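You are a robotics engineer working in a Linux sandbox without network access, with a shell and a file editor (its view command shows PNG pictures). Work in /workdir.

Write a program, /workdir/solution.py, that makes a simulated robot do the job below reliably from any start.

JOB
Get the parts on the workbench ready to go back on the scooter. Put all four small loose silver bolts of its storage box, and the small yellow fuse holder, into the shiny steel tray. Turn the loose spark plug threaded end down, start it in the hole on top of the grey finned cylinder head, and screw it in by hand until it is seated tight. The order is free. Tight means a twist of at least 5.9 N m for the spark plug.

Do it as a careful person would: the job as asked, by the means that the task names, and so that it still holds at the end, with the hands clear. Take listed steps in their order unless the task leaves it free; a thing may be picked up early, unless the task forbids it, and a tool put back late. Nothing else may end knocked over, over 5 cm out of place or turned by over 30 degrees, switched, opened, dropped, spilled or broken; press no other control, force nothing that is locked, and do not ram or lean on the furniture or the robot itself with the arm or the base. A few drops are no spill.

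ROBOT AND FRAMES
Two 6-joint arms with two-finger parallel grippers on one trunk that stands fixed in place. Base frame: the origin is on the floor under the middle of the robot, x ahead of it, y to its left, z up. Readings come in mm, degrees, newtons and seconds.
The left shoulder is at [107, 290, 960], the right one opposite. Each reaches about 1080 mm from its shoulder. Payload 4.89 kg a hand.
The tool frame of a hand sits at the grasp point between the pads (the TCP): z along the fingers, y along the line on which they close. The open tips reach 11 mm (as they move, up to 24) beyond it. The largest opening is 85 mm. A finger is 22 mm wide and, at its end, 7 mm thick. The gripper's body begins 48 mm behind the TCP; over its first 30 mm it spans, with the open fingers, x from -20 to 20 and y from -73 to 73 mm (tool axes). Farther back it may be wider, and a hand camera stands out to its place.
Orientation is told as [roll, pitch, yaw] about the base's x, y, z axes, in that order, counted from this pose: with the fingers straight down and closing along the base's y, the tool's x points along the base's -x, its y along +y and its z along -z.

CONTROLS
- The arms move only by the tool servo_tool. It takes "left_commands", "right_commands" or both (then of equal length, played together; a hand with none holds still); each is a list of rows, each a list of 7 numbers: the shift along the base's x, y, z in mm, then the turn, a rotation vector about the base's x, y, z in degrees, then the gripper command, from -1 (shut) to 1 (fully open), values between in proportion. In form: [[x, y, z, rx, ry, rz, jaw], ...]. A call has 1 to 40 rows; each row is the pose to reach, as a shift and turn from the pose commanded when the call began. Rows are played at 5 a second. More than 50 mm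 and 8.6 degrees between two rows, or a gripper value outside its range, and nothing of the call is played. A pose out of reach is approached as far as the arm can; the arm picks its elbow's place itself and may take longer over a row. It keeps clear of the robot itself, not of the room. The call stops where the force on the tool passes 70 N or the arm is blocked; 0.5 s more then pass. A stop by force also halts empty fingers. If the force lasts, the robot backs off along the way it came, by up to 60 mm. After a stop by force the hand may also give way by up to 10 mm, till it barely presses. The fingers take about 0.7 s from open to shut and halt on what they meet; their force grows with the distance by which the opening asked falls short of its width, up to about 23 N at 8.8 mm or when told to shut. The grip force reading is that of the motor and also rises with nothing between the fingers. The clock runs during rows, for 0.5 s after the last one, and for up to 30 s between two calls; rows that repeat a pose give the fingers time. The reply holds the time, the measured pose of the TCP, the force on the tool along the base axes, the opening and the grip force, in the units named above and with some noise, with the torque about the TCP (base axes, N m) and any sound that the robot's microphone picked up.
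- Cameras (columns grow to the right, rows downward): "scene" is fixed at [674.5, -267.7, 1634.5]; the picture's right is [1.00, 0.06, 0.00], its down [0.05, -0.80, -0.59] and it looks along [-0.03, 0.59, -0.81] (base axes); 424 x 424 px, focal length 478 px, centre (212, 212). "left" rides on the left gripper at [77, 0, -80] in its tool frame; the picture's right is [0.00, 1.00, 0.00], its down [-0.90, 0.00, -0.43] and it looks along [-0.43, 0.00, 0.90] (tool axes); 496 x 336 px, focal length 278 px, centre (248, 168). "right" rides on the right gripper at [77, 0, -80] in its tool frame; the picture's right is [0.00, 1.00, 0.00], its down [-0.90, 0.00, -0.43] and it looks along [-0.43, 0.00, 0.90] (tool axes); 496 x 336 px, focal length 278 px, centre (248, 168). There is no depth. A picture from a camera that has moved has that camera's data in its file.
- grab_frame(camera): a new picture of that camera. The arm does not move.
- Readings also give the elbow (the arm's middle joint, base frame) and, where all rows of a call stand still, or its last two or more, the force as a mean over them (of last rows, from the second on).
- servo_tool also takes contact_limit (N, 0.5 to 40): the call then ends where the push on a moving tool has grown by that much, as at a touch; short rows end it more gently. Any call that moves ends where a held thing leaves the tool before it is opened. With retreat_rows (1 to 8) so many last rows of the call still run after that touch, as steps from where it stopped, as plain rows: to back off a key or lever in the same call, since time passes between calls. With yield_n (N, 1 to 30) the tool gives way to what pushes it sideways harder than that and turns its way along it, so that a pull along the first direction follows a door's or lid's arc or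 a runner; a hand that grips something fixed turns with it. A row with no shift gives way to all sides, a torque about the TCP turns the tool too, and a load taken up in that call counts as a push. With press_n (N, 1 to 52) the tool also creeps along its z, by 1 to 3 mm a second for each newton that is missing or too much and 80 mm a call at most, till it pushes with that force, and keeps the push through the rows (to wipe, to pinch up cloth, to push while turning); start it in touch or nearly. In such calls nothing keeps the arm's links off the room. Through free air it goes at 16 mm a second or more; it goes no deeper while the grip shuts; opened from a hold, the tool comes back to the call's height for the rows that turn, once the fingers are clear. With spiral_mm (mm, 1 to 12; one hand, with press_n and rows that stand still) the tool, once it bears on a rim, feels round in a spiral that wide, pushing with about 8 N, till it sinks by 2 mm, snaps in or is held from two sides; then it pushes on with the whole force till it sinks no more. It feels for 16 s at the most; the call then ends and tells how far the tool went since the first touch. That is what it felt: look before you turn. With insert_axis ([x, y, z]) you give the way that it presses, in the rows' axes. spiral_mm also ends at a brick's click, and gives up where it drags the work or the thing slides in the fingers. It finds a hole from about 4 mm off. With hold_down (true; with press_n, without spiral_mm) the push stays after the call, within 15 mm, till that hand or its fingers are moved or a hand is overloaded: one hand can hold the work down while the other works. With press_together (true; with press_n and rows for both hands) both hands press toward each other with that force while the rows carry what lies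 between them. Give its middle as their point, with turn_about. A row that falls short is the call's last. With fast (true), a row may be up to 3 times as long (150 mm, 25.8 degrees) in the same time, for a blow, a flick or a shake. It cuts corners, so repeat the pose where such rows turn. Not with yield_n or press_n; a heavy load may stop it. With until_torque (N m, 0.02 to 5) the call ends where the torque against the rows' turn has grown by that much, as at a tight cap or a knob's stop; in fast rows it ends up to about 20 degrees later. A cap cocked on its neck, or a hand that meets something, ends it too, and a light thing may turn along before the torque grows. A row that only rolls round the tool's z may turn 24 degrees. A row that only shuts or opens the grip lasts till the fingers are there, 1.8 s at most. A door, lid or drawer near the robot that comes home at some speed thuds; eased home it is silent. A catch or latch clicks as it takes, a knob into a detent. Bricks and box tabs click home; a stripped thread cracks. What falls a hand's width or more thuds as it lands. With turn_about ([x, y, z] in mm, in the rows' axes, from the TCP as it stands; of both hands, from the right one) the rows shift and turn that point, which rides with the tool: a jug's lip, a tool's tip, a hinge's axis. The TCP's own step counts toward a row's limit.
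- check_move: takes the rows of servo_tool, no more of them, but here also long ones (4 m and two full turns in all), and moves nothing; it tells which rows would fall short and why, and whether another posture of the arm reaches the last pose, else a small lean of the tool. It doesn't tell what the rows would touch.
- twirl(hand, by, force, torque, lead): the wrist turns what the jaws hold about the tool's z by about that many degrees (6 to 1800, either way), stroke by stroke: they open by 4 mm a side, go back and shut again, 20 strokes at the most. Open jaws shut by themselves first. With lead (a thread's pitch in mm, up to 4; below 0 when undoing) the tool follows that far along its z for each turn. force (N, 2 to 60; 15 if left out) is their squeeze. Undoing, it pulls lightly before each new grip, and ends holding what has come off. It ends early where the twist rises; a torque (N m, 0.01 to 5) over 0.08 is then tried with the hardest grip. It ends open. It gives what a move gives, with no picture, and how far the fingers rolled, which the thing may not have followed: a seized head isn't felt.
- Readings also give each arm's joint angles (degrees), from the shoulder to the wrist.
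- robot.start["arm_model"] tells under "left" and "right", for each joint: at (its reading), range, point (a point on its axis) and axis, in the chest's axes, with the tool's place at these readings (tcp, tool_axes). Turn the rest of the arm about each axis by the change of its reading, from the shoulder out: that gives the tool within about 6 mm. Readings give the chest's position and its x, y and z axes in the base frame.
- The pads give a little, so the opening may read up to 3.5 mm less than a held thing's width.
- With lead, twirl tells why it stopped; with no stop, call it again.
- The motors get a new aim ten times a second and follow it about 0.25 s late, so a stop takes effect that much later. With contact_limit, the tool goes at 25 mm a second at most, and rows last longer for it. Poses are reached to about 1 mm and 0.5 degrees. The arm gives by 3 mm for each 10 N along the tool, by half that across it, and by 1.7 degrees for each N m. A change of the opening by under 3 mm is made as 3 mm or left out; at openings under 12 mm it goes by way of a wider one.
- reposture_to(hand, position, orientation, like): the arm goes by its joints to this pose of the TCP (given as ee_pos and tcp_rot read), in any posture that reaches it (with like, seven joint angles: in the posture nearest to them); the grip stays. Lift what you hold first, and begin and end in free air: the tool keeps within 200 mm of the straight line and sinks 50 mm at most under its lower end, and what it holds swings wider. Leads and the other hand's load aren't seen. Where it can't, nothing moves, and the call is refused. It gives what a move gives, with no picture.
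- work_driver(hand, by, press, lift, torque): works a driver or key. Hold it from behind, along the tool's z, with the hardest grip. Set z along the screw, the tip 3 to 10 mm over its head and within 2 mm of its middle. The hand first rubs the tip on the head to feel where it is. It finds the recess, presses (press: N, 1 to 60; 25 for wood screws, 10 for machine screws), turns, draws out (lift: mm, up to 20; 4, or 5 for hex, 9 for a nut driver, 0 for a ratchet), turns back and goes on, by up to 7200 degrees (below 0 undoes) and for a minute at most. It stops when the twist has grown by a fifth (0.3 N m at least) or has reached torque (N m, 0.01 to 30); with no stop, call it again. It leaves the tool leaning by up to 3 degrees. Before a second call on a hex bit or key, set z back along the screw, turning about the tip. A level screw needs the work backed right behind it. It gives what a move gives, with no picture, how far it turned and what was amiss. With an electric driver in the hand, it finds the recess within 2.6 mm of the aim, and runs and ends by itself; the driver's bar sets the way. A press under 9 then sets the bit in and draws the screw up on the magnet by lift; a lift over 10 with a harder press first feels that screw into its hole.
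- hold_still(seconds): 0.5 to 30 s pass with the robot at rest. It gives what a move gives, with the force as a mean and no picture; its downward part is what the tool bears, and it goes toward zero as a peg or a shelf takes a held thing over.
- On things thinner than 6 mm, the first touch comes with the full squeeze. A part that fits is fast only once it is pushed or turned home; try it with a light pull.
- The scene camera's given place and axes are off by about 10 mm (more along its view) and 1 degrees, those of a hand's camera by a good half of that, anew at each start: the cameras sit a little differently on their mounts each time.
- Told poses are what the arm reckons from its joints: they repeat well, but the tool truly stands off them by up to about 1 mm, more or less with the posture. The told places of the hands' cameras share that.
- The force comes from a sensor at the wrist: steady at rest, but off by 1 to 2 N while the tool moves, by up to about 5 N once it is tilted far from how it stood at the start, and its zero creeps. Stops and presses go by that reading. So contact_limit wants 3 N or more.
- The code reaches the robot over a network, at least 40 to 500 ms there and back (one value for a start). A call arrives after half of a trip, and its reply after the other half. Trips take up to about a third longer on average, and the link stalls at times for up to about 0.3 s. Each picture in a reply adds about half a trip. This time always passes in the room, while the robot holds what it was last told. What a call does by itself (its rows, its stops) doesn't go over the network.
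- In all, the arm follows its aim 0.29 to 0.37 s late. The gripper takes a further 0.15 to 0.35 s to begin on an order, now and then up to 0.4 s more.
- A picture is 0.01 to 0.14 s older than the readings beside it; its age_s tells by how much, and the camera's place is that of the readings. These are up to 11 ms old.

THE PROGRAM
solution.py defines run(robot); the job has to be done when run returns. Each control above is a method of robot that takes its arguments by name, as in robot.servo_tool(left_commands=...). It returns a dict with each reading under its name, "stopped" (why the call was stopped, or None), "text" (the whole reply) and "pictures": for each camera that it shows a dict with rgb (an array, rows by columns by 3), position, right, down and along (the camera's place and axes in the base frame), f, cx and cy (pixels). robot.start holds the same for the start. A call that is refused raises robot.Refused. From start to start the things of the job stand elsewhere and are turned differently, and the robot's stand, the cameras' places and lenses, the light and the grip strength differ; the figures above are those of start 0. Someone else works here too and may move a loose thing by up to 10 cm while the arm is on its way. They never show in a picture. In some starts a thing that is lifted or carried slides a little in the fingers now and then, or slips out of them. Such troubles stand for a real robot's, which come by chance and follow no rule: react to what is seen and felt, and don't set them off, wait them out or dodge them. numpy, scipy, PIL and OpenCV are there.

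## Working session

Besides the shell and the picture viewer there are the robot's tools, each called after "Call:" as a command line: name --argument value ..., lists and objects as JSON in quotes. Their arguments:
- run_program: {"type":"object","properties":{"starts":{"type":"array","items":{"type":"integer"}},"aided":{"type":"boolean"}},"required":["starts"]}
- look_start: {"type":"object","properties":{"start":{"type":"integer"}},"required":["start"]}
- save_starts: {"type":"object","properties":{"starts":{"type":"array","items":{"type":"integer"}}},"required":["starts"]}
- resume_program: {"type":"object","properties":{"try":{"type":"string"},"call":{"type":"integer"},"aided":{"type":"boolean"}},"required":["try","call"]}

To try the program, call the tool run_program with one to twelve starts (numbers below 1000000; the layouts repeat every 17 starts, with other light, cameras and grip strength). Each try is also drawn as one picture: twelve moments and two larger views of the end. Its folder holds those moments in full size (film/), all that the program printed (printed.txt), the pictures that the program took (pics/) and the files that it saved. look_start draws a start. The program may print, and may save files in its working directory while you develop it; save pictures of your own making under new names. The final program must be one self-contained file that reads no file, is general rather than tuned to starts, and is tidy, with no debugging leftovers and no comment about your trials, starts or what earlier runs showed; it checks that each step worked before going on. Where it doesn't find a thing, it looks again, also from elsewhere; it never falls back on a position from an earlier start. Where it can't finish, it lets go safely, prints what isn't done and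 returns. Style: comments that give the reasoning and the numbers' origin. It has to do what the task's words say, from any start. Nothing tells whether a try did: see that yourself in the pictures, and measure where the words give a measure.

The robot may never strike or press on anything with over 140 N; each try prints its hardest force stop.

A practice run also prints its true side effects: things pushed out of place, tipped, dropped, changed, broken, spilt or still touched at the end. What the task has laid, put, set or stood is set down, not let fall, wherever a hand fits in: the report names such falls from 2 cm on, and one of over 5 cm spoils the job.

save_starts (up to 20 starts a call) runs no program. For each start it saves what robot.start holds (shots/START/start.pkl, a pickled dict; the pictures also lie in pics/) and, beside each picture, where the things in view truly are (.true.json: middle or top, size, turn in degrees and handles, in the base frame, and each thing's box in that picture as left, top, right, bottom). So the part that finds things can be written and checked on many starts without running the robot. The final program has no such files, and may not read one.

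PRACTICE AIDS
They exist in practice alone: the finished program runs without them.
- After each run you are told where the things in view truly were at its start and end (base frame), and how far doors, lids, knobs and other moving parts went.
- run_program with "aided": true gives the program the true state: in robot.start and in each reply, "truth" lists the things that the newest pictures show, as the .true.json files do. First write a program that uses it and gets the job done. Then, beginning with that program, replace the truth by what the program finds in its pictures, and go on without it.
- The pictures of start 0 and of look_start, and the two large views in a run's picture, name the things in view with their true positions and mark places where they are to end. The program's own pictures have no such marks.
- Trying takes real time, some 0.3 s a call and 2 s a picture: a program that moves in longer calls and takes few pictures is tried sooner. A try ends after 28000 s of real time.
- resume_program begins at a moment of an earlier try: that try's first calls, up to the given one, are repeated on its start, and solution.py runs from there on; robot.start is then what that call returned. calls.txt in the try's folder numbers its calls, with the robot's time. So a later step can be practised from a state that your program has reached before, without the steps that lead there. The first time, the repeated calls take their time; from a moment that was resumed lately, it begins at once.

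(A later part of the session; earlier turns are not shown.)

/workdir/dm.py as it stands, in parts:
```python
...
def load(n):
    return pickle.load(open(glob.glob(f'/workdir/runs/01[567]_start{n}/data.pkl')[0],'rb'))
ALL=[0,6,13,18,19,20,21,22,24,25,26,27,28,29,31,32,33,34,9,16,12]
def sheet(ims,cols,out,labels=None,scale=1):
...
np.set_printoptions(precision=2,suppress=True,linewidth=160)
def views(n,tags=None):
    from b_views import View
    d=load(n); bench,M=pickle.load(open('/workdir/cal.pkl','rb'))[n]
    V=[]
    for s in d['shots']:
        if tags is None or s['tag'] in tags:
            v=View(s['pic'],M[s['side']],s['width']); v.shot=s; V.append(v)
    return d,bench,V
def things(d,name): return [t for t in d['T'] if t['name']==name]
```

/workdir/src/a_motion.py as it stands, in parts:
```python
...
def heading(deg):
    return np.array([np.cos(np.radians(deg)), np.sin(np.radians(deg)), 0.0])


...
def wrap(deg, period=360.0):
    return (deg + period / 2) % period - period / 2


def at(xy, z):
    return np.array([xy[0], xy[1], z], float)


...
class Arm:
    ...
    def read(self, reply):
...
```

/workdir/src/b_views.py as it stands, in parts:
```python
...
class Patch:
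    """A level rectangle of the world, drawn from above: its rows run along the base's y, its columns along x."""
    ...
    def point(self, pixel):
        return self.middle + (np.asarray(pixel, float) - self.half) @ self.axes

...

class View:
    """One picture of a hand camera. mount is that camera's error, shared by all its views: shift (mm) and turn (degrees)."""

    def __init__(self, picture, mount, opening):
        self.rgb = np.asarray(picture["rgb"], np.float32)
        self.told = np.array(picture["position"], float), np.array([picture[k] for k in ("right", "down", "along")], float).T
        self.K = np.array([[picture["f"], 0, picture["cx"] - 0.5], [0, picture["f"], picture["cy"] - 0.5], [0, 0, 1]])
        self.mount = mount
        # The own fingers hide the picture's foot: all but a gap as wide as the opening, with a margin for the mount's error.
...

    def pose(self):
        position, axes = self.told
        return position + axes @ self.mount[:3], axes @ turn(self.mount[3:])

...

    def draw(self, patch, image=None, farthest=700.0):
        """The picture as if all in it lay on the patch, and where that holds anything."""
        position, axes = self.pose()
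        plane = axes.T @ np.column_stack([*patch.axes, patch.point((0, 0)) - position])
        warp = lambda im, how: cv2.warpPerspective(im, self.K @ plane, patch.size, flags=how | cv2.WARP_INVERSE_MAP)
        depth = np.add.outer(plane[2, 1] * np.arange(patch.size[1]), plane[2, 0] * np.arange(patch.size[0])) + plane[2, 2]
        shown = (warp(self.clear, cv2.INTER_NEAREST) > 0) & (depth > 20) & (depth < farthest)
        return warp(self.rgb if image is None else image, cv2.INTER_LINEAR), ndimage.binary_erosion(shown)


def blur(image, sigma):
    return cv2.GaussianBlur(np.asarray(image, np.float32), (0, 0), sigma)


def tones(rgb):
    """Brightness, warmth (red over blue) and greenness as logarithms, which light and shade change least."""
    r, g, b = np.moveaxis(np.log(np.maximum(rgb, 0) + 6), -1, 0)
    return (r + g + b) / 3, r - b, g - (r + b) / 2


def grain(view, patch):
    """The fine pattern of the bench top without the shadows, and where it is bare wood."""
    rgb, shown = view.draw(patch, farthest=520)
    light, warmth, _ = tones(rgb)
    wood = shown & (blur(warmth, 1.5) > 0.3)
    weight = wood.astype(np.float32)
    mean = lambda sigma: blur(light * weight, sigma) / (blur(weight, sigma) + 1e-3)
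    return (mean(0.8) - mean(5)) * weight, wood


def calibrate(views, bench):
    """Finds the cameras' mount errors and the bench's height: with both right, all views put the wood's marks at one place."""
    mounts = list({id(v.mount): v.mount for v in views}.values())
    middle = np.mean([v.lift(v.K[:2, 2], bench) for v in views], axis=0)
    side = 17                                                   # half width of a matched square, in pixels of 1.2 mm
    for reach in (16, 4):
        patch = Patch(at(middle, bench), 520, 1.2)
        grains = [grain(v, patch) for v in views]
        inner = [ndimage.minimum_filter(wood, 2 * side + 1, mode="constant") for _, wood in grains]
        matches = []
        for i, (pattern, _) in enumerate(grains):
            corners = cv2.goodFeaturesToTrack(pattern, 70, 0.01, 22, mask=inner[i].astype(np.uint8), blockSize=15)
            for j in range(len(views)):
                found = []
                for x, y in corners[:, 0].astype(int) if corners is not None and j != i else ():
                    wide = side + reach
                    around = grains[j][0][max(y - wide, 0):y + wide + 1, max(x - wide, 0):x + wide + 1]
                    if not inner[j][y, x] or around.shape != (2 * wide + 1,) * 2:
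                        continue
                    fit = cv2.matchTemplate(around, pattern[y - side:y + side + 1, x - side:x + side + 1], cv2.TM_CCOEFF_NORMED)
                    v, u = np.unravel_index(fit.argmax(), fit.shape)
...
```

View /workdir/v/a.png

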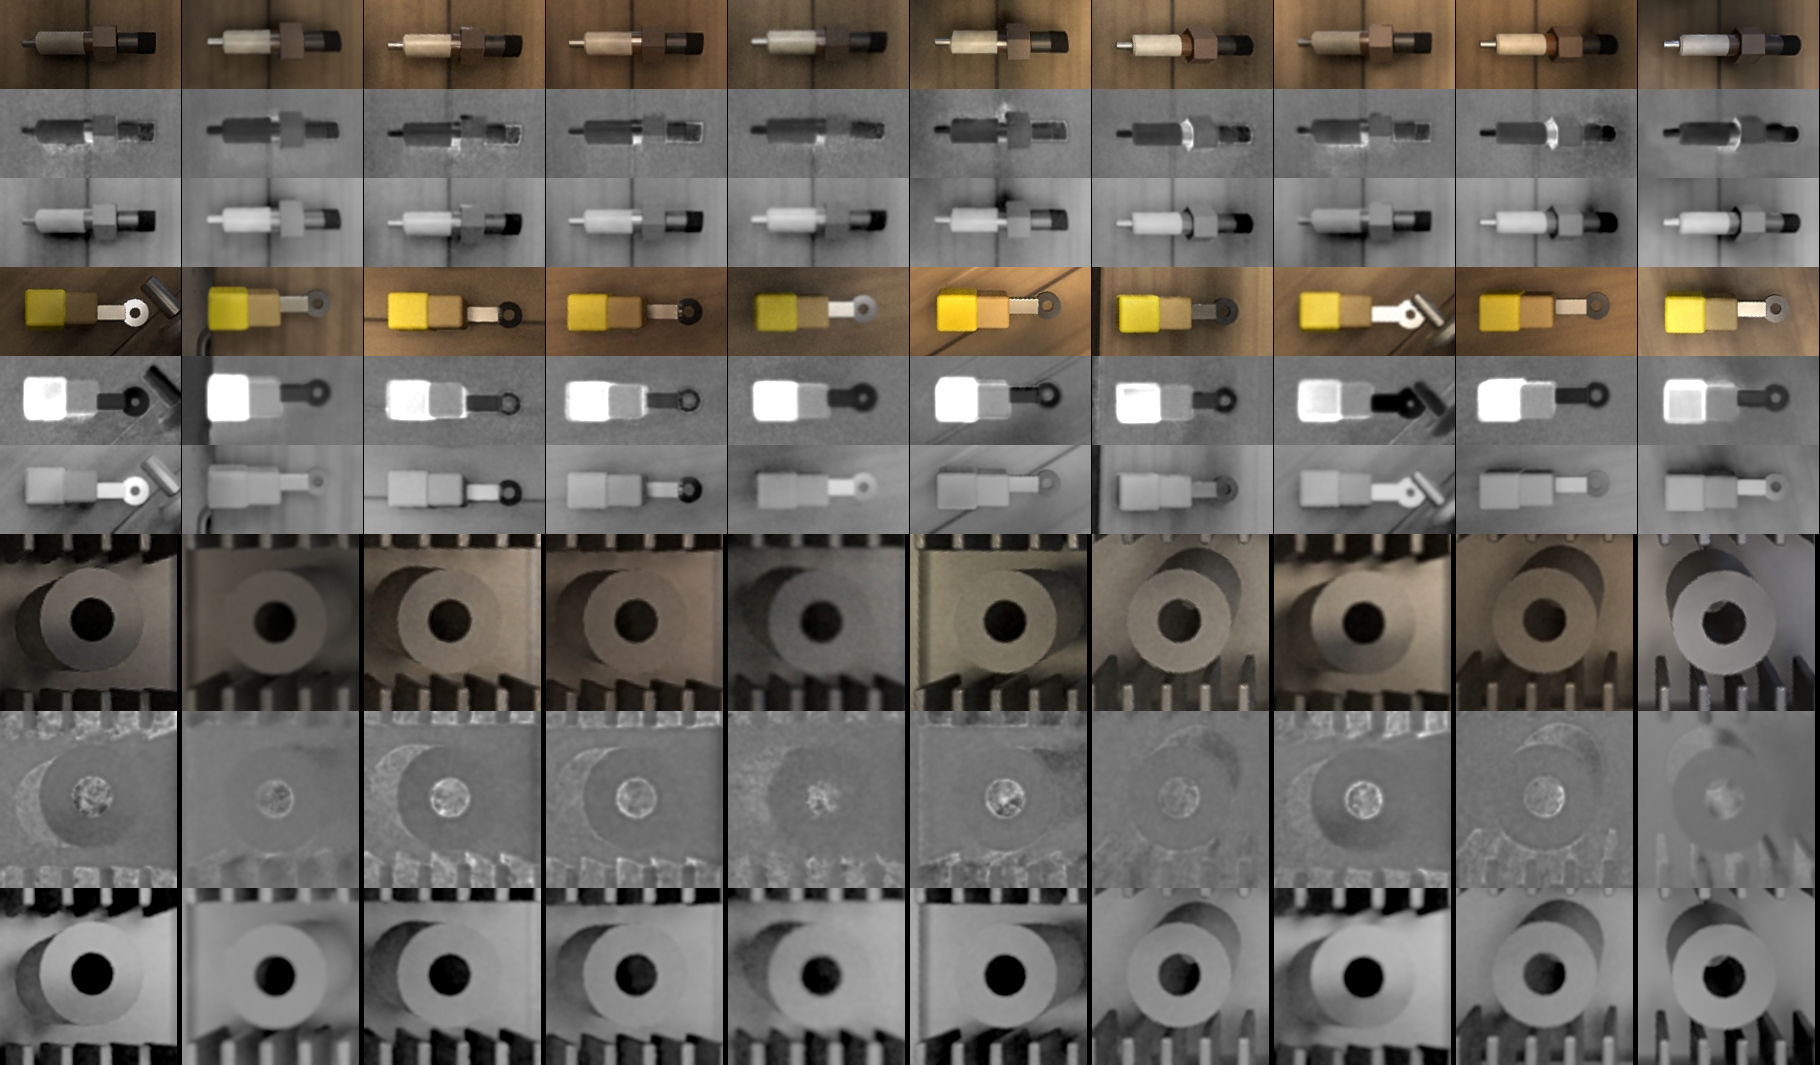

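```bash
cd /workdir && python3 - <<'E'
s=open('src/b_views.py').read()
a=s.index('class View:'); b=s.index('    def pose(self):')
s=s[:a]+'''def blur(image, sigma):
    return cv2.GaussianBlur(np.asarray(image, np.float32), (0, 0), sigma)


class Camera:
    """What the views of one hand camera share: its mount's error (shift in mm, turn in degrees) and the wood's colour in it."""

    def __init__(self):
        self.mount, self.wood = np.zeros(6), np.zeros(3, np.float32)

    def learn_wood(self, views):
        """The bench top is the commonest colour among the brighter half of the pixels."""
        tones = np.concatenate([v.raw[v.clear][::7] for v in views])
        tones = tones[tones[:, 0] > np.median(tones[:, 0])]
        counts, edges = np.histogram(tones[:, 1], np.arange(0.1, 1.2, 0.01))
        commonest = edges[ndimage.gaussian_filter1d(counts * 1.0, 2).argmax()]
        self.wood[1:] = np.median(tones[np.abs(tones[:, 1] - commonest) < 0.04, 1:], axis=0)


class View:
    """One picture of a hand camera."""

    def __init__(self, picture, camera, opening):
        self.camera = camera
        self.told = np.array(picture["position"], float), np.array([picture[k] for k in ("right", "down", "along")], float).T
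        self.K = np.array([[picture["f"], 0, picture["cx"] - 0.5], [0, picture["f"], picture["cy"] - 0.5], [0, 0, 1]])
        # Light, warmth (red over blue) and green as logarithms: shade then changes only the first.
        r, g, b = np.moveaxis(np.log(blur(picture["rgb"], 0.7) + 8), -1, 0)
        self.raw = np.dstack([(r + g + b) / 3, r - b, g - (r + b) / 2])
        # The own fingers hide the picture's foot: all but a gap as wide as the opening, less a margin for the mount's error.
        rows, columns = np.indices(r.shape)
        rows, columns = (rows - self.K[1, 2]) / self.K[0, 0], np.abs(columns - self.K[0, 2]) / self.K[0, 0]
        self.clear = (rows < np.interp(opening, [30, 85], [0.08, 0.2])) | (columns < opening / 280 - 0.04)

    def tones(self):
        """Light, warmth and green above those of the bare wood; the exposure differs from picture to picture."""
        tones = self.raw - self.camera.wood
        wood = self.clear & (np.abs(tones[..., 1]) < 0.06)
        tones[..., 0] -= np.percentile(tones[wood if wood.mean() > 0.03 else self.clear][::5, 0], 65)
        return tones

'''+s[b:]
s=s.replace("self.mount[:3]","self.camera.mount[:3]").replace("self.mount[3:]","self.camera.mount[3:]")
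s=s.replace("def draw(self, patch, image=None, farthest=700.0):","def draw(self, patch, image, farthest=600.0):")
s=s.replace("warp(self.clear, cv2","warp(self.clear.astype(np.uint8), cv2").replace("self.rgb if image is None else image","image")
a=s.index('def blur(image, sigma):',s.index('class View')); b=s.index('def calibrate')
s=s[:a]+'''def wooden(tones):
    """Where the tones are those of the bench top, its stains and the shadows on it included."""
    return (tones[..., 0] > -0.9) & (tones[..., 1] > -0.13) & (tones[..., 1] < 0.25)


def grain(view, patch):
    """The fine pattern of the bench top without the shadows, and where it is bare wood."""
    tones, shown = view.draw(patch, view.tones(), farthest=520)
    wood = shown & wooden(blur(tones, 1.5) * [1, 0.8, 1])
    weight = wood.astype(np.float32)
    mean = lambda sigma: blur(tones[..., 0] * weight, sigma) / (blur(weight, sigma) + 1e-3)
    return (mean(0.6) - mean(5)) * weight, wood


'''+s[b:]
s=s.replace("mounts = list({id(v.mount): v.mount for v in views}.values())","mounts = [camera.mount for camera in dict.fromkeys(v.camera for v in views)]")
open('src/b_views.py','w').write(s)
s=open('dm.py').read()
s=s[:s.index('def views(')]+'''def views(n,tags=None):
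    from b_views import View,Camera
    d=load(n); bench,M=pickle.load(open('/workdir/cal.pkl','rb'))[n]
    C={s:Camera() for s in M}; V=[]
    for s in d['shots']:
        v=View(s['pic'],C[s['side']],s['width']); v.shot=s; v.rgb=s['pic']['rgb'].astype(np.float32); V.append(v)
    for s in C: C[s].mount[:]=M[s]; C[s].learn_wood([v for v in V if v.camera is C[s] and v.shot['tag'] in('survey','calib')])
    return d,bench,[v for v in V if tags is None or v.shot['tag'] in tags]
def things(d,name): return [t for t in d['T'] if t['name']==name]
'''
open('dm.py','w').write(s)
E
cat > src/c_find.py <<'E'
from b_views import *
from collections import namedtuple

Found = namedtuple("Found", "score point yaw")


class Chart:
    """The middle value of what several views show on a patch: glare, shadows and things of another height drop out."""

    def __init__(self, views, patch):
        self.patch = patch
        layers = []
        for view in views:
            tones, shown = view.draw(patch, view.tones())
            layers.append(np.where(shown[..., None], tones, np.nan))
        layers = np.sort(layers, axis=0)
        count = np.isfinite(layers).sum(axis=0, keepdims=True)
        middle = lambda n: np.take_along_axis(layers, np.maximum(n, 0) // 2, axis=0)[0]
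        self.tones = np.nan_to_num((middle(count - 1) + middle(count)) / 2)
        self.seen = count[0, ..., 0] > 0
        self.light, self.warmth, self.green = np.moveaxis(self.tones, -1, 0)
        # Bare metal is 0.15 to 0.3 less warm than the wood, a stain less than 0.1; yellow is over 0.6 warmer.
        self.grey = np.clip((-self.warmth - 0.04) / 0.14, 0, 1)
        self.yellow = np.clip((self.warmth - 0.2) / 0.4, 0, 1) * (self.green > 0.05)


def box(u0, u1, v0, v1=None):
    """The region from u0 to u1 along a thing's axis and, on both sides of it, out to v0 or from v0 to v1."""
    v0, v1 = (0, v0) if v1 is None else (v0, v1)
    return lambda u, v: (u >= u0) & (u <= u1) & (np.abs(v) >= v0) & (np.abs(v) <= v1)


def ring(r0, r1):
    return lambda u, v: (np.hypot(u, v) >= r0) & (np.hypot(u, v) <= r1)


def both(*regions):
    return lambda u, v: np.any([region(u, v) for region in regions], axis=0)


def left(region):
    return lambda u, v: region(u, v) & (v > 0)


def right(region):
    return lambda u, v: region(u, v) & (v < 0)


def rim(d0, d1):
    """The band from d0 to d1 outside the tray's rim, a rectangle of 160 by 110 mm with corners of radius 20."""
    def region(u, v):
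        u, v = np.abs(u) - 60, np.abs(v) - 35
        d = np.hypot(np.maximum(u, 0), np.maximum(v, 0)) + np.minimum(np.maximum(u, v), 0) - 20
        return (d >= d0) & (d <= d1)
    return region


def facing(region, du, dv):
    return lambda u, v: region(u, v) & (u * du / 80 + v * dv / 55 > 0.7)


# A shape: its height above what it lies on, its radius, the turn after which it looks the same, and its marks.
# A mark says that a map is higher in one region than in another, typically by so much. All sizes are in mm.
Shape = namedtuple("Shape", "height radius period marks")

# u runs toward the thread: white ceramic 10 wide, copper collar, brown hexagon, dark thread that ends black.
CERAMIC, HEXAGON, THREAD = box(-25, -3, 4.5), box(2, 14, 6), box(20, 33, 4.5)
PLUG = Shape(9, 40, 360, [("light", CERAMIC, left(box(-25, -3, 6, 10)), 0.6), ("light", CERAMIC, right(box(-25, -3, 6, 10)), 0.6),
                          ("light", CERAMIC, HEXAGON, 0.7), ("light", HEXAGON, THREAD, 0.6),
                          ("light", both(box(20, 33, 6, 10), box(34, 38, 5)), THREAD, 0.7),
                          ("warmth", box(-2, 14, 6), CERAMIC, 0.2)])
# u = 0 is the middle of the plastic body, 36 long and 18 wide; u runs from its yellow end to the metal tab.
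FUSE = Shape(10, 48, 360, [("yellow", box(-18, 2, 9), both(box(-25, -19, 15), box(-18, 2, 10, 15), box(4, 18, 8)), 0.8),
                           ("warmth", box(3, 18, 7), box(20, 42, 3.5), 0.4)])
TRAY = Shape(25, 105, 180, [("grey", facing(rim(-12, -1), *side), facing(rim(2, 10), *side), 0.8)
                            for side in ((1, 0), (-1, 0), (0, 1), (0, -1))]
             + [("grey", rim(-60, -12), rim(2, 10), 0.7), ("light", rim(2, 10), rim(-12, -3), 0.6)])
# u = 0 is the middle, 72.5 from the T bar (180 by 10) and 77.5 from the mouth of the socket (72 by 22).
SPANNER = Shape(11, 130, 360, [("grey", half(box(-77, -68, 12, 88)), half(both(box(-88, -80, 12, 88), box(-65, -57, 12, 88))), 0.7)
                               for half in (left, right)]
                + [("grey", box(-62, 2, 5), box(-62, 2, 8, 16), 0.7), ("grey", box(8, 77, 9), box(8, 77, 13, 21), 0.7),
                   ("grey", box(58, 77, 8), box(80, 100, 8), 0.7)])
# The hole, 10.5 across, is black in an even grey boss of 26.
HOLE = Shape(98, 14, 1, [("light", half(ring(6, 12)), ring(0, 5), 1.2) for half in (left, right)]
             + [("light", lambda u, v, s=s: ring(6, 12)(u, v) & (s * u > 0), ring(0, 5), 1.2) for s in (1, -1)])


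def scores(chart, shape, yaw):
    """How well the shape fits at each pixel: the geometric mean of its marks, so 1 is typical and a missing mark gives 0."""
    n = int(shape.radius / chart.patch.scale) + 1
    fine = (np.arange(3 * (2 * n + 1)) - 3 * n - 1) * chart.patch.scale / 3
    (c, s, _), x, y = heading(yaw), fine[None, :], fine[:, None]
    u, v = c * x + s * y, c * y - s * x
    product = chart.seen * 1.0
    for name, high, low, typical in shape.marks:
        high, low = (cv2.resize(region(u, v).astype(np.float32), (2 * n + 1,) * 2, interpolation=cv2.INTER_AREA) for region in (high, low))
        step = cv2.filter2D(getattr(chart, name).astype(np.float32), -1, high / high.sum() - low / low.sum(), borderType=cv2.BORDER_CONSTANT)
        product = product * np.tanh(np.maximum(step, 0) / typical) / np.tanh(1)
    return product ** (1 / len(shape.marks))


def best_fit(chart, shape, yaws, allowed=1.0):
    best = Found(-1.0, None, None)
    for yaw in yaws:
        fit = scores(chart, shape, yaw) * allowed
        row, column = np.unravel_index(fit.argmax(), fit.shape)
        if fit[row, column] > best.score:
            best = Found(float(fit[row, column]), chart.patch.point((column, row)), float(yaw))
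    return best


def find(views, shape, middle, half):
    """Searches the views for a shape that lies on the level of middle and within half of it, first coarsely, then finely."""
    scale, step = (3.0, 4.0) if shape.radius > 60 else (1.5, 10.0)
    level = middle[2] + shape.height
    patch = Patch(at(middle, level), np.add(half, shape.radius), scale)
    rows, columns = np.indices(patch.size[::-1])
    allowed = (np.abs(patch.point(np.dstack([columns, rows])) - middle)[..., :2] <= half).all(axis=-1)
    found = best_fit(Chart(views, patch), shape, np.arange(0, shape.period, step), allowed)
    chart = Chart(views, Patch(found.point, shape.radius + 4 * scale, scale / 3))
    return best_fit(chart, shape, found.yaw + np.arange(-4, 5) * step / 6)
E
cat > t_f.py <<'E'
from dm import *; from c_find import *
import time
SH={'spark plug':(PLUG,90,0),'fuse holder':(FUSE,0,-14),'parts tray':(TRAY,0,0),'plug spanner':(SPANNER,90,0),'cylinder head':(HOLE,0,0)}
names=[k for k in SH if any(a in k for a in sys.argv[1:])] or list(SH)
for n in ALL:
    d,bench,V=views(n); line=f'{n:2d}'
    S=[v for v in V if v.shot['tag'] in('survey','calib')]
    for name in names:
        sh,dy,du=SH[name]; 
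        if not things(d,name): line+=' none'; continue
        t=things(d,name)[-1]; c=np.array(t['centre'])+du*heading(t['yaw'])
        t0=time.time(); f=find(S,sh,np.array([600,50,bench]),(420,650)); t0=time.time()-t0
        line+=f" | {name[:7]} {f.score:.2f} d={np.linalg.norm((f.point-c)[:2]):.1f} a={wrap(f.yaw-t['yaw']-dy,sh.period):.0f} {t0:.0f}s;"
        for v in [v for v in V if v.shot['tag']==name][:2]:
            f=find([v],sh,at(c,bench),40); line+=f" {f.score:.2f} {np.linalg.norm((f.point-c)[:2]):.1f} {wrap(f.yaw-t['yaw']-dy,sh.period):.0f};"
    print(line,flush=True)
E
(python3 t_f.py spark fuse > v/o1.txt &  python3 t_f.py tray spanner head > v/o2.txt; wait); cat v/o1.txt v/o2.txt
```

```text
 0 | spark p 1.09 d=1.6 a=2 6s; 0.99 0.7 3; 1.11 1.5 2; | fuse ho 1.08 d=4.1 a=0 3s; 1.07 1.6 2; 1.09 2.9 -5;
 6 | spark p 1.05 d=2.2 a=-2 6s; 1.11 3.4 2; 1.15 4.1 0; | fuse ho 0.94 d=1.8 a=4 3s; 1.12 1.6 4; 1.06 0.7 -4;
13 | spark p 1.00 d=1.8 a=2 6s; 1.13 1.4 2; 1.06 2.5 0; | fuse ho 1.04 d=5.2 a=4 3s; 1.08 5.1 0; 1.05 2.7 -6;
18 | spark p 1.05 d=1.1 a=0 6s; 1.10 0.7 3; 1.16 1.8 2; | fuse ho 0.98 d=3.9 a=-1 3s; 1.03 1.1 3; 1.11 1.6 4;
19 | spark p 1.01 d=2.1 a=2 6s; 1.05 1.5 3; 1.13 2.1 2; | fuse ho 0.82 d=3.0 a=-2 3s; 1.13 1.4 3; 1.09 1.6 -2;
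20 | spark p 1.06 d=0.5 a=2 6s; 1.09 0.0 2; 1.06 1.6 0; | fuse ho 0.90 d=2.8 a=-0 3s; 0.99 4.3 -2; 1.02 3.0 -4;
21 | spark p 1.01 d=1.8 a=2 7s; 1.06 1.1 3; 1.17 1.6 2; | fuse ho 0.74 d=665.0 a=174 4s; 1.06 3.2 -6; 1.05 1.1 0;
22 | spark p 1.00 d=1.5 a=-2 8s; 1.09 2.5 3; 1.13 2.5 2; | fuse ho 0.96 d=2.8 a=1 4s; 1.06 2.5 -4; 1.08 1.6 -1;
24 | spark p 1.06 d=1.1 a=-2 7s; 1.07 0.5 2; 1.15 2.1 0; | fuse ho 1.02 d=1.7 a=-6 3s; 1.04 0.0 -1; 1.07 1.1 3;
25 | spark p 1.07 d=1.1 a=2 7s; 1.11 2.5 2; 1.07 1.1 0; | fuse ho 0.86 d=11.0 a=-117 3s; 1.01 8.5 -67; 0.98 10.8 -140;
26 | spark p 0.99 d=2.1 a=-2 7s; 1.09 1.4 2; 1.11 3.2 0; | fuse ho 1.05 d=1.3 a=-5 4s; 1.10 1.4 -3; 1.08 0.5 -3;
27 | spark p 1.05 d=1.0 a=0 7s; 1.01 0.5 2; 1.01 1.4 -2; | fuse ho 0.51 d=3.8 a=4 3s; 1.06 1.6 1; 1.08 1.6 -4;
28 | spark p 1.02 d=0.7 a=2 7s; 1.09 1.6 2; 1.02 1.4 0; | fuse ho 0.69 d=796.1 a=99 4s; 1.13 1.6 4; 1.02 1.1 -1;
29 | spark p 1.10 d=2.2 a=2 7s; 1.07 0.7 5; 1.14 2.9 2; | fuse ho 1.06 d=1.8 a=-1 4s; 1.06 1.6 3; 1.07 1.8 -1;
31 | spark p 1.03 d=1.5 a=-2 7s; 1.11 1.8 2; 1.14 1.6 0; | fuse ho 0.83 d=1008.0 a=-92 4s; 1.12 3.0 3; 1.09 13.6 179;
32 | spark p 1.05 d=2.1 a=-2 7s; 1.12 1.4 2; 1.13 2.7 0; | fuse ho 0.95 d=981.3 a=25 4s; 1.03 1.1 3; 0.92 1.0 1;
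33 | spark p 1.05 d=1.5 a=2 7s; 1.10 2.0 2; 1.05 0.7 0; | fuse ho 1.04 d=1.6 a=0 4s; 1.04 2.5 -2; 1.03 1.0 0;
34 | spark p 0.98 d=2.5 a=2 7s; 0.91 1.6 3; 1.10 2.1 2; | fuse ho 0.35 d=5.2 a=-3 3s; 1.08 1.8 0; 0.82 2.1 -3;
 9 | spark p 1.06 d=0.7 a=-2 7s; 1.10 0.5 2; 1.15 1.6 0; | fuse ho 1.03 d=2.8 a=-3 4s; 1.04 2.5 -2; 1.09 2.1 -3;
16 | spark p 1.07 d=1.5 a=2 7s; 1.13 2.0 2; 1.01 1.0 0; | fuse ho 0.79 d=820.7 a=-102 4s; 0.93 2.1 0; 0.96 0.7 0;
12 | spark p 0.95 d=2.5 a=2 9s; 1.05 0.5 5; 1.08 2.1 2; | fuse ho 0.52 d=3.9 a=1 5s; 1.08 1.1 4; 1.12 2.2 -1;
 0 | parts t 0.85 d=2.0 a=0 4s; 1.06 2.2 -0; 1.07 1.4 0; | plug sp 1.11 d=1.0 a=-1 5s; 1.11 1.0 -0; 1.11 1.0 -0; | cylinde 0.97 d=149.8 a=-0 1s; 1.21 1.0 0; 1.09 1.0 0;
 6 | parts t 0.94 d=2.2 a=0 4s; 1.05 2.0 -0; 1.00 1.4 -0; | plug sp 1.11 d=2.2 a=-1 5s; 1.13 2.0 -1; 1.02 2.0 -1; | cylinde 0.92 d=196.9 a=0 1s; 1.11 3.2 -0; 1.01 2.5 0;
13 | parts t 0.75 d=5.8 a=3 4s; 0.99 3.0 -1; 0.99 1.0 -1; | plug sp 1.11 d=2.0 a=-1 5s; 1.14 1.4 -1; 1.13 1.0 -1; | cylinde 0.97 d=579.7 a=-0 1s; 1.15 2.5 0; 1.15 1.0 0;
18 | parts t 1.05 d=1.0 a=1 5s; 1.01 1.0 -1; 1.07 2.0 1; | plug sp 1.13 d=2.0 a=-1 5s; 1.14 2.0 -1; 1.08 2.2 -1; | cylinde 0.85 d=474.7 a=-0 1s; 1.12 0.7 -0; 0.95 1.1 -0;
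19 | parts t 0.98 d=1.4 a=-1 5s; 1.05 2.0 -1; 1.07 2.2 -1; | plug sp 1.13 d=3.0 a=-1 6s; 1.14 1.0 -1; 1.08 1.0 -1; | cylinde 0.99 d=75.3 a=-0 1s; 1.11 1.0 0; 1.20 2.2 -0;
20 | parts t 0.97 d=3.6 a=-1 5s; 0.98 1.4 -1; 0.98 1.4 -1; | plug sp 1.04 d=0.0 a=-1 6s; 1.09 3.2 -1; 1.04 2.2 -1; | cylinde 0.95 d=1.6 a=0 1s; 1.06 1.6 0; 1.21 1.1 0;
21 | parts t 0.92 d=1.4 a=0 5s; 1.01 1.0 0; 0.92 2.8 0; | plug sp 1.14 d=2.0 a=-1 5s; 1.13 1.0 0; 1.10 1.4 -1; | cylinde 0.89 d=317.8 a=0 1s; 1.02 0.7 0; 1.06 1.1 0;
22 | parts t 0.85 d=3.6 a=-0 5s; 1.06 1.0 -0; 1.04 1.0 -0; | plug sp 1.13 d=1.4 a=-1 6s; 1.14 2.2 -1; 1.04 1.4 -1; | cylinde 0.93 d=625.6 a=0 1s; 1.11 1.0 -0; 0.96 1.4 0;
24 | parts t 1.05 d=0.0 a=-1 5s; 1.03 1.0 -1; 1.00 3.0 1; | plug sp 1.12 d=0.0 a=-1 6s; 1.11 2.0 -1; 1.05 2.0 -1; | cylinde 0.96 d=122.7 a=0 1s; 1.05 0.7 0; 1.04 0.7 0;
25 | parts t 1.02 d=0.0 a=1 5s; 0.96 0.0 1; 1.02 1.0 1; | plug sp 1.12 d=0.0 a=-1 6s; 1.06 2.0 0; 1.06 2.0 -1; | cylinde 0.89 d=0.5 a=0 1s; 1.05 0.0 0; 1.21 0.5 0;
26 | parts t 0.92 d=2.2 a=1 5s; 1.07 1.0 -1; 1.04 1.0 -1; | plug sp 1.10 d=2.2 a=0 6s; 1.10 1.4 -1; 0.98 1.4 0; | cylinde 0.78 d=382.2 a=-0 1s; 1.08 1.0 -0; 0.98 1.6 0;
27 | parts t 1.03 d=1.0 a=0 5s; 1.04 1.0 -0; 0.99 2.0 0; | plug sp 1.10 d=1.0 a=-1 6s; 0.94 2.2 -1; 1.10 0.0 0; | cylinde 0.92 d=642.8 a=-0 1s; 1.03 1.1 0; 1.21 1.5 -0;
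28 | parts t 0.90 d=1.0 a=-1 5s; 1.03 1.0 -1; 1.06 0.0 -1; | plug sp 1.14 d=0.0 a=-1 6s; 1.13 1.0 -1; 1.12 1.0 -1; | cylinde 0.89 d=510.1 a=0 1s; 1.00 0.0 0; 1.14 0.7 0;
29 | parts t 0.90 d=3.6 a=2 5s; 1.03 0.0 0; 1.04 0.0 -1; | plug sp 1.12 d=1.4 a=-1 7s; 1.09 1.4 -0; 1.11 1.0 -0; | cylinde 1.04 d=192.9 a=-0 1s; 1.21 1.0 -0; 1.06 1.0 0;
31 | parts t 1.03 d=1.0 a=1 6s; 1.07 0.0 -1; 1.07 1.0 -1; | plug sp 1.12 d=1.4 a=-1 6s; 1.15 2.0 -1; 1.06 2.0 -1; | cylinde 0.81 d=499.6 a=0 1s; 1.13 1.0 -0; 0.97 0.5 0;
32 | parts t 1.03 d=1.4 a=1 6s; 1.09 1.0 1; 1.07 1.0 -1; | plug sp 1.11 d=2.2 a=-1 6s; 1.13 1.0 -1; 1.04 1.0 -1; | cylinde 1.03 d=662.9 a=0 1s; 1.14 1.0 -0; 0.98 1.4 0;
33 | parts t 1.00 d=1.0 a=-0 7s; 1.05 0.0 -0; 0.96 1.0 -0; | plug sp 1.11 d=1.0 a=-1 7s; 1.08 2.2 -1; 1.05 2.2 -1; | cylinde 0.98 d=457.7 a=-0 1s; 1.12 0.0 0; 1.19 0.0 0;
34 | parts t 0.86 d=2.2 a=-0 7s; 1.07 1.0 0; 1.10 1.0 0; | plug sp 1.13 d=1.0 a=-1 7s; 1.14 2.8 -0; 1.14 2.2 -0; | cylinde 0.86 d=147.4 a=-0 1s; 1.19 0.5 -0; 1.02 0.5 0;
 9 | parts t 1.03 d=1.0 a=1 6s; 0.97 5.0 1; 1.09 1.0 1; | plug sp 1.08 d=1.4 a=0 7s; 1.08 2.0 -1; 0.94 1.0 1; | cylinde 0.89 d=493.5 a=-0 1s; 1.12 0.7 -0; 0.96 0.5 -0;
16 | parts t 1.03 d=1.4 a=-0 6s; 0.96 2.0 -0; 0.96 1.0 -0; | plug sp 1.14 d=1.0 a=-1 7s; 1.14 1.0 -1; 1.13 1.0 -1; | cylinde 0.93 d=0.5 a=0 1s; 1.08 0.5 0; 1.17 0.5 0;
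12 | parts t 0.87 d=4.5 a=2 6s; 1.09 0.0 0; 1.07 1.4 0; | plug sp 1.12 d=0.0 a=-1 6s; 1.11 1.0 -0; 1.13 1.0 -0; | cylinde 0.84 d=196.2 a=-0 1s; 1.17 0.5 -0; 1.02 1.1 0;
```

```bash
cd /workdir && cat > t_b.py <<'E'
from dm import *; from c_find import *
A=[];B=[];C=[];D=[];E=[];F=[]
for n in (21,25,27,28,31,32,34,16,12,0):
    d,bench,V=views(n,('survey','calib'))
    t=things(d,'fuse holder')[-1]
    P=Patch(at(t['centre'],810),(45,45),0.5,t['yaw']); c=Chart(V,P)
    A.append(c.light*90+128);B.append(c.warmth*150+100);C.append(c.green*500+100)
    print(n,'yellow',c.tones[80:100,36:56].mean((0,1)),'tan',c.tones[82:98,70:94].mean((0,1)),'tab',c.tones[86:94,104:130].mean((0,1)))
    t=things(d,'cylinder head')[-1]
    P=Patch(at(t['centre'],898),(135,135),1.5); c=Chart(V,P)
    D.append(c.light*90+128);E.append(c.grey*255)
    P=Patch(at(t['centre'],820),(135,135),1.5); c=Chart(V,P); F.append(c.warmth*300+128)
sheet(A+B+C+D+E+F,10,'v/a.png')
E
python3 t_b.py
```

```text
21 yellow [ 0.45 -0.07  0.17] tan [0.35 0.02 0.08] tab [ 0.11 -0.24 -0.03]
25 yellow [0.33 0.36 0.39] tan [0.31 0.22 0.12] tab [-0.05  0.03 -0.01]
27 yellow [0.34 0.05 0.26] tan [0.27 0.09 0.09] tab [ 0.47 -0.37 -0.01]
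28 yellow [0.39 0.13 0.26] tan [0.31 0.11 0.09] tab [ 0.2  -0.26 -0.02]
31 yellow [0.35 0.28 0.3 ] tan [0.27 0.1  0.08] tab [ 0.   -0.16 -0.01]
32 yellow [ 0.4  -0.09  0.16] tan [0.3  0.05 0.11] tab [ 0.18 -0.19 -0.02]
34 yellow [ 0.37 -0.05  0.19] tan [0.28 0.08 0.11] tab [-0.16 -0.2  -0.02]
16 yellow [0.33 0.37 0.35] tan [0.28 0.16 0.09] tab [ 0.18 -0.22 -0.02]
12 yellow [0.26 0.22 0.27] tan [0.24 0.13 0.09] tab [ 0.14 -0.23 -0.02]
0 yellow [0.38 0.69 0.46] tan [0.3  0.18 0.1 ] tab [-0.03 -0.29 -0.02]
```

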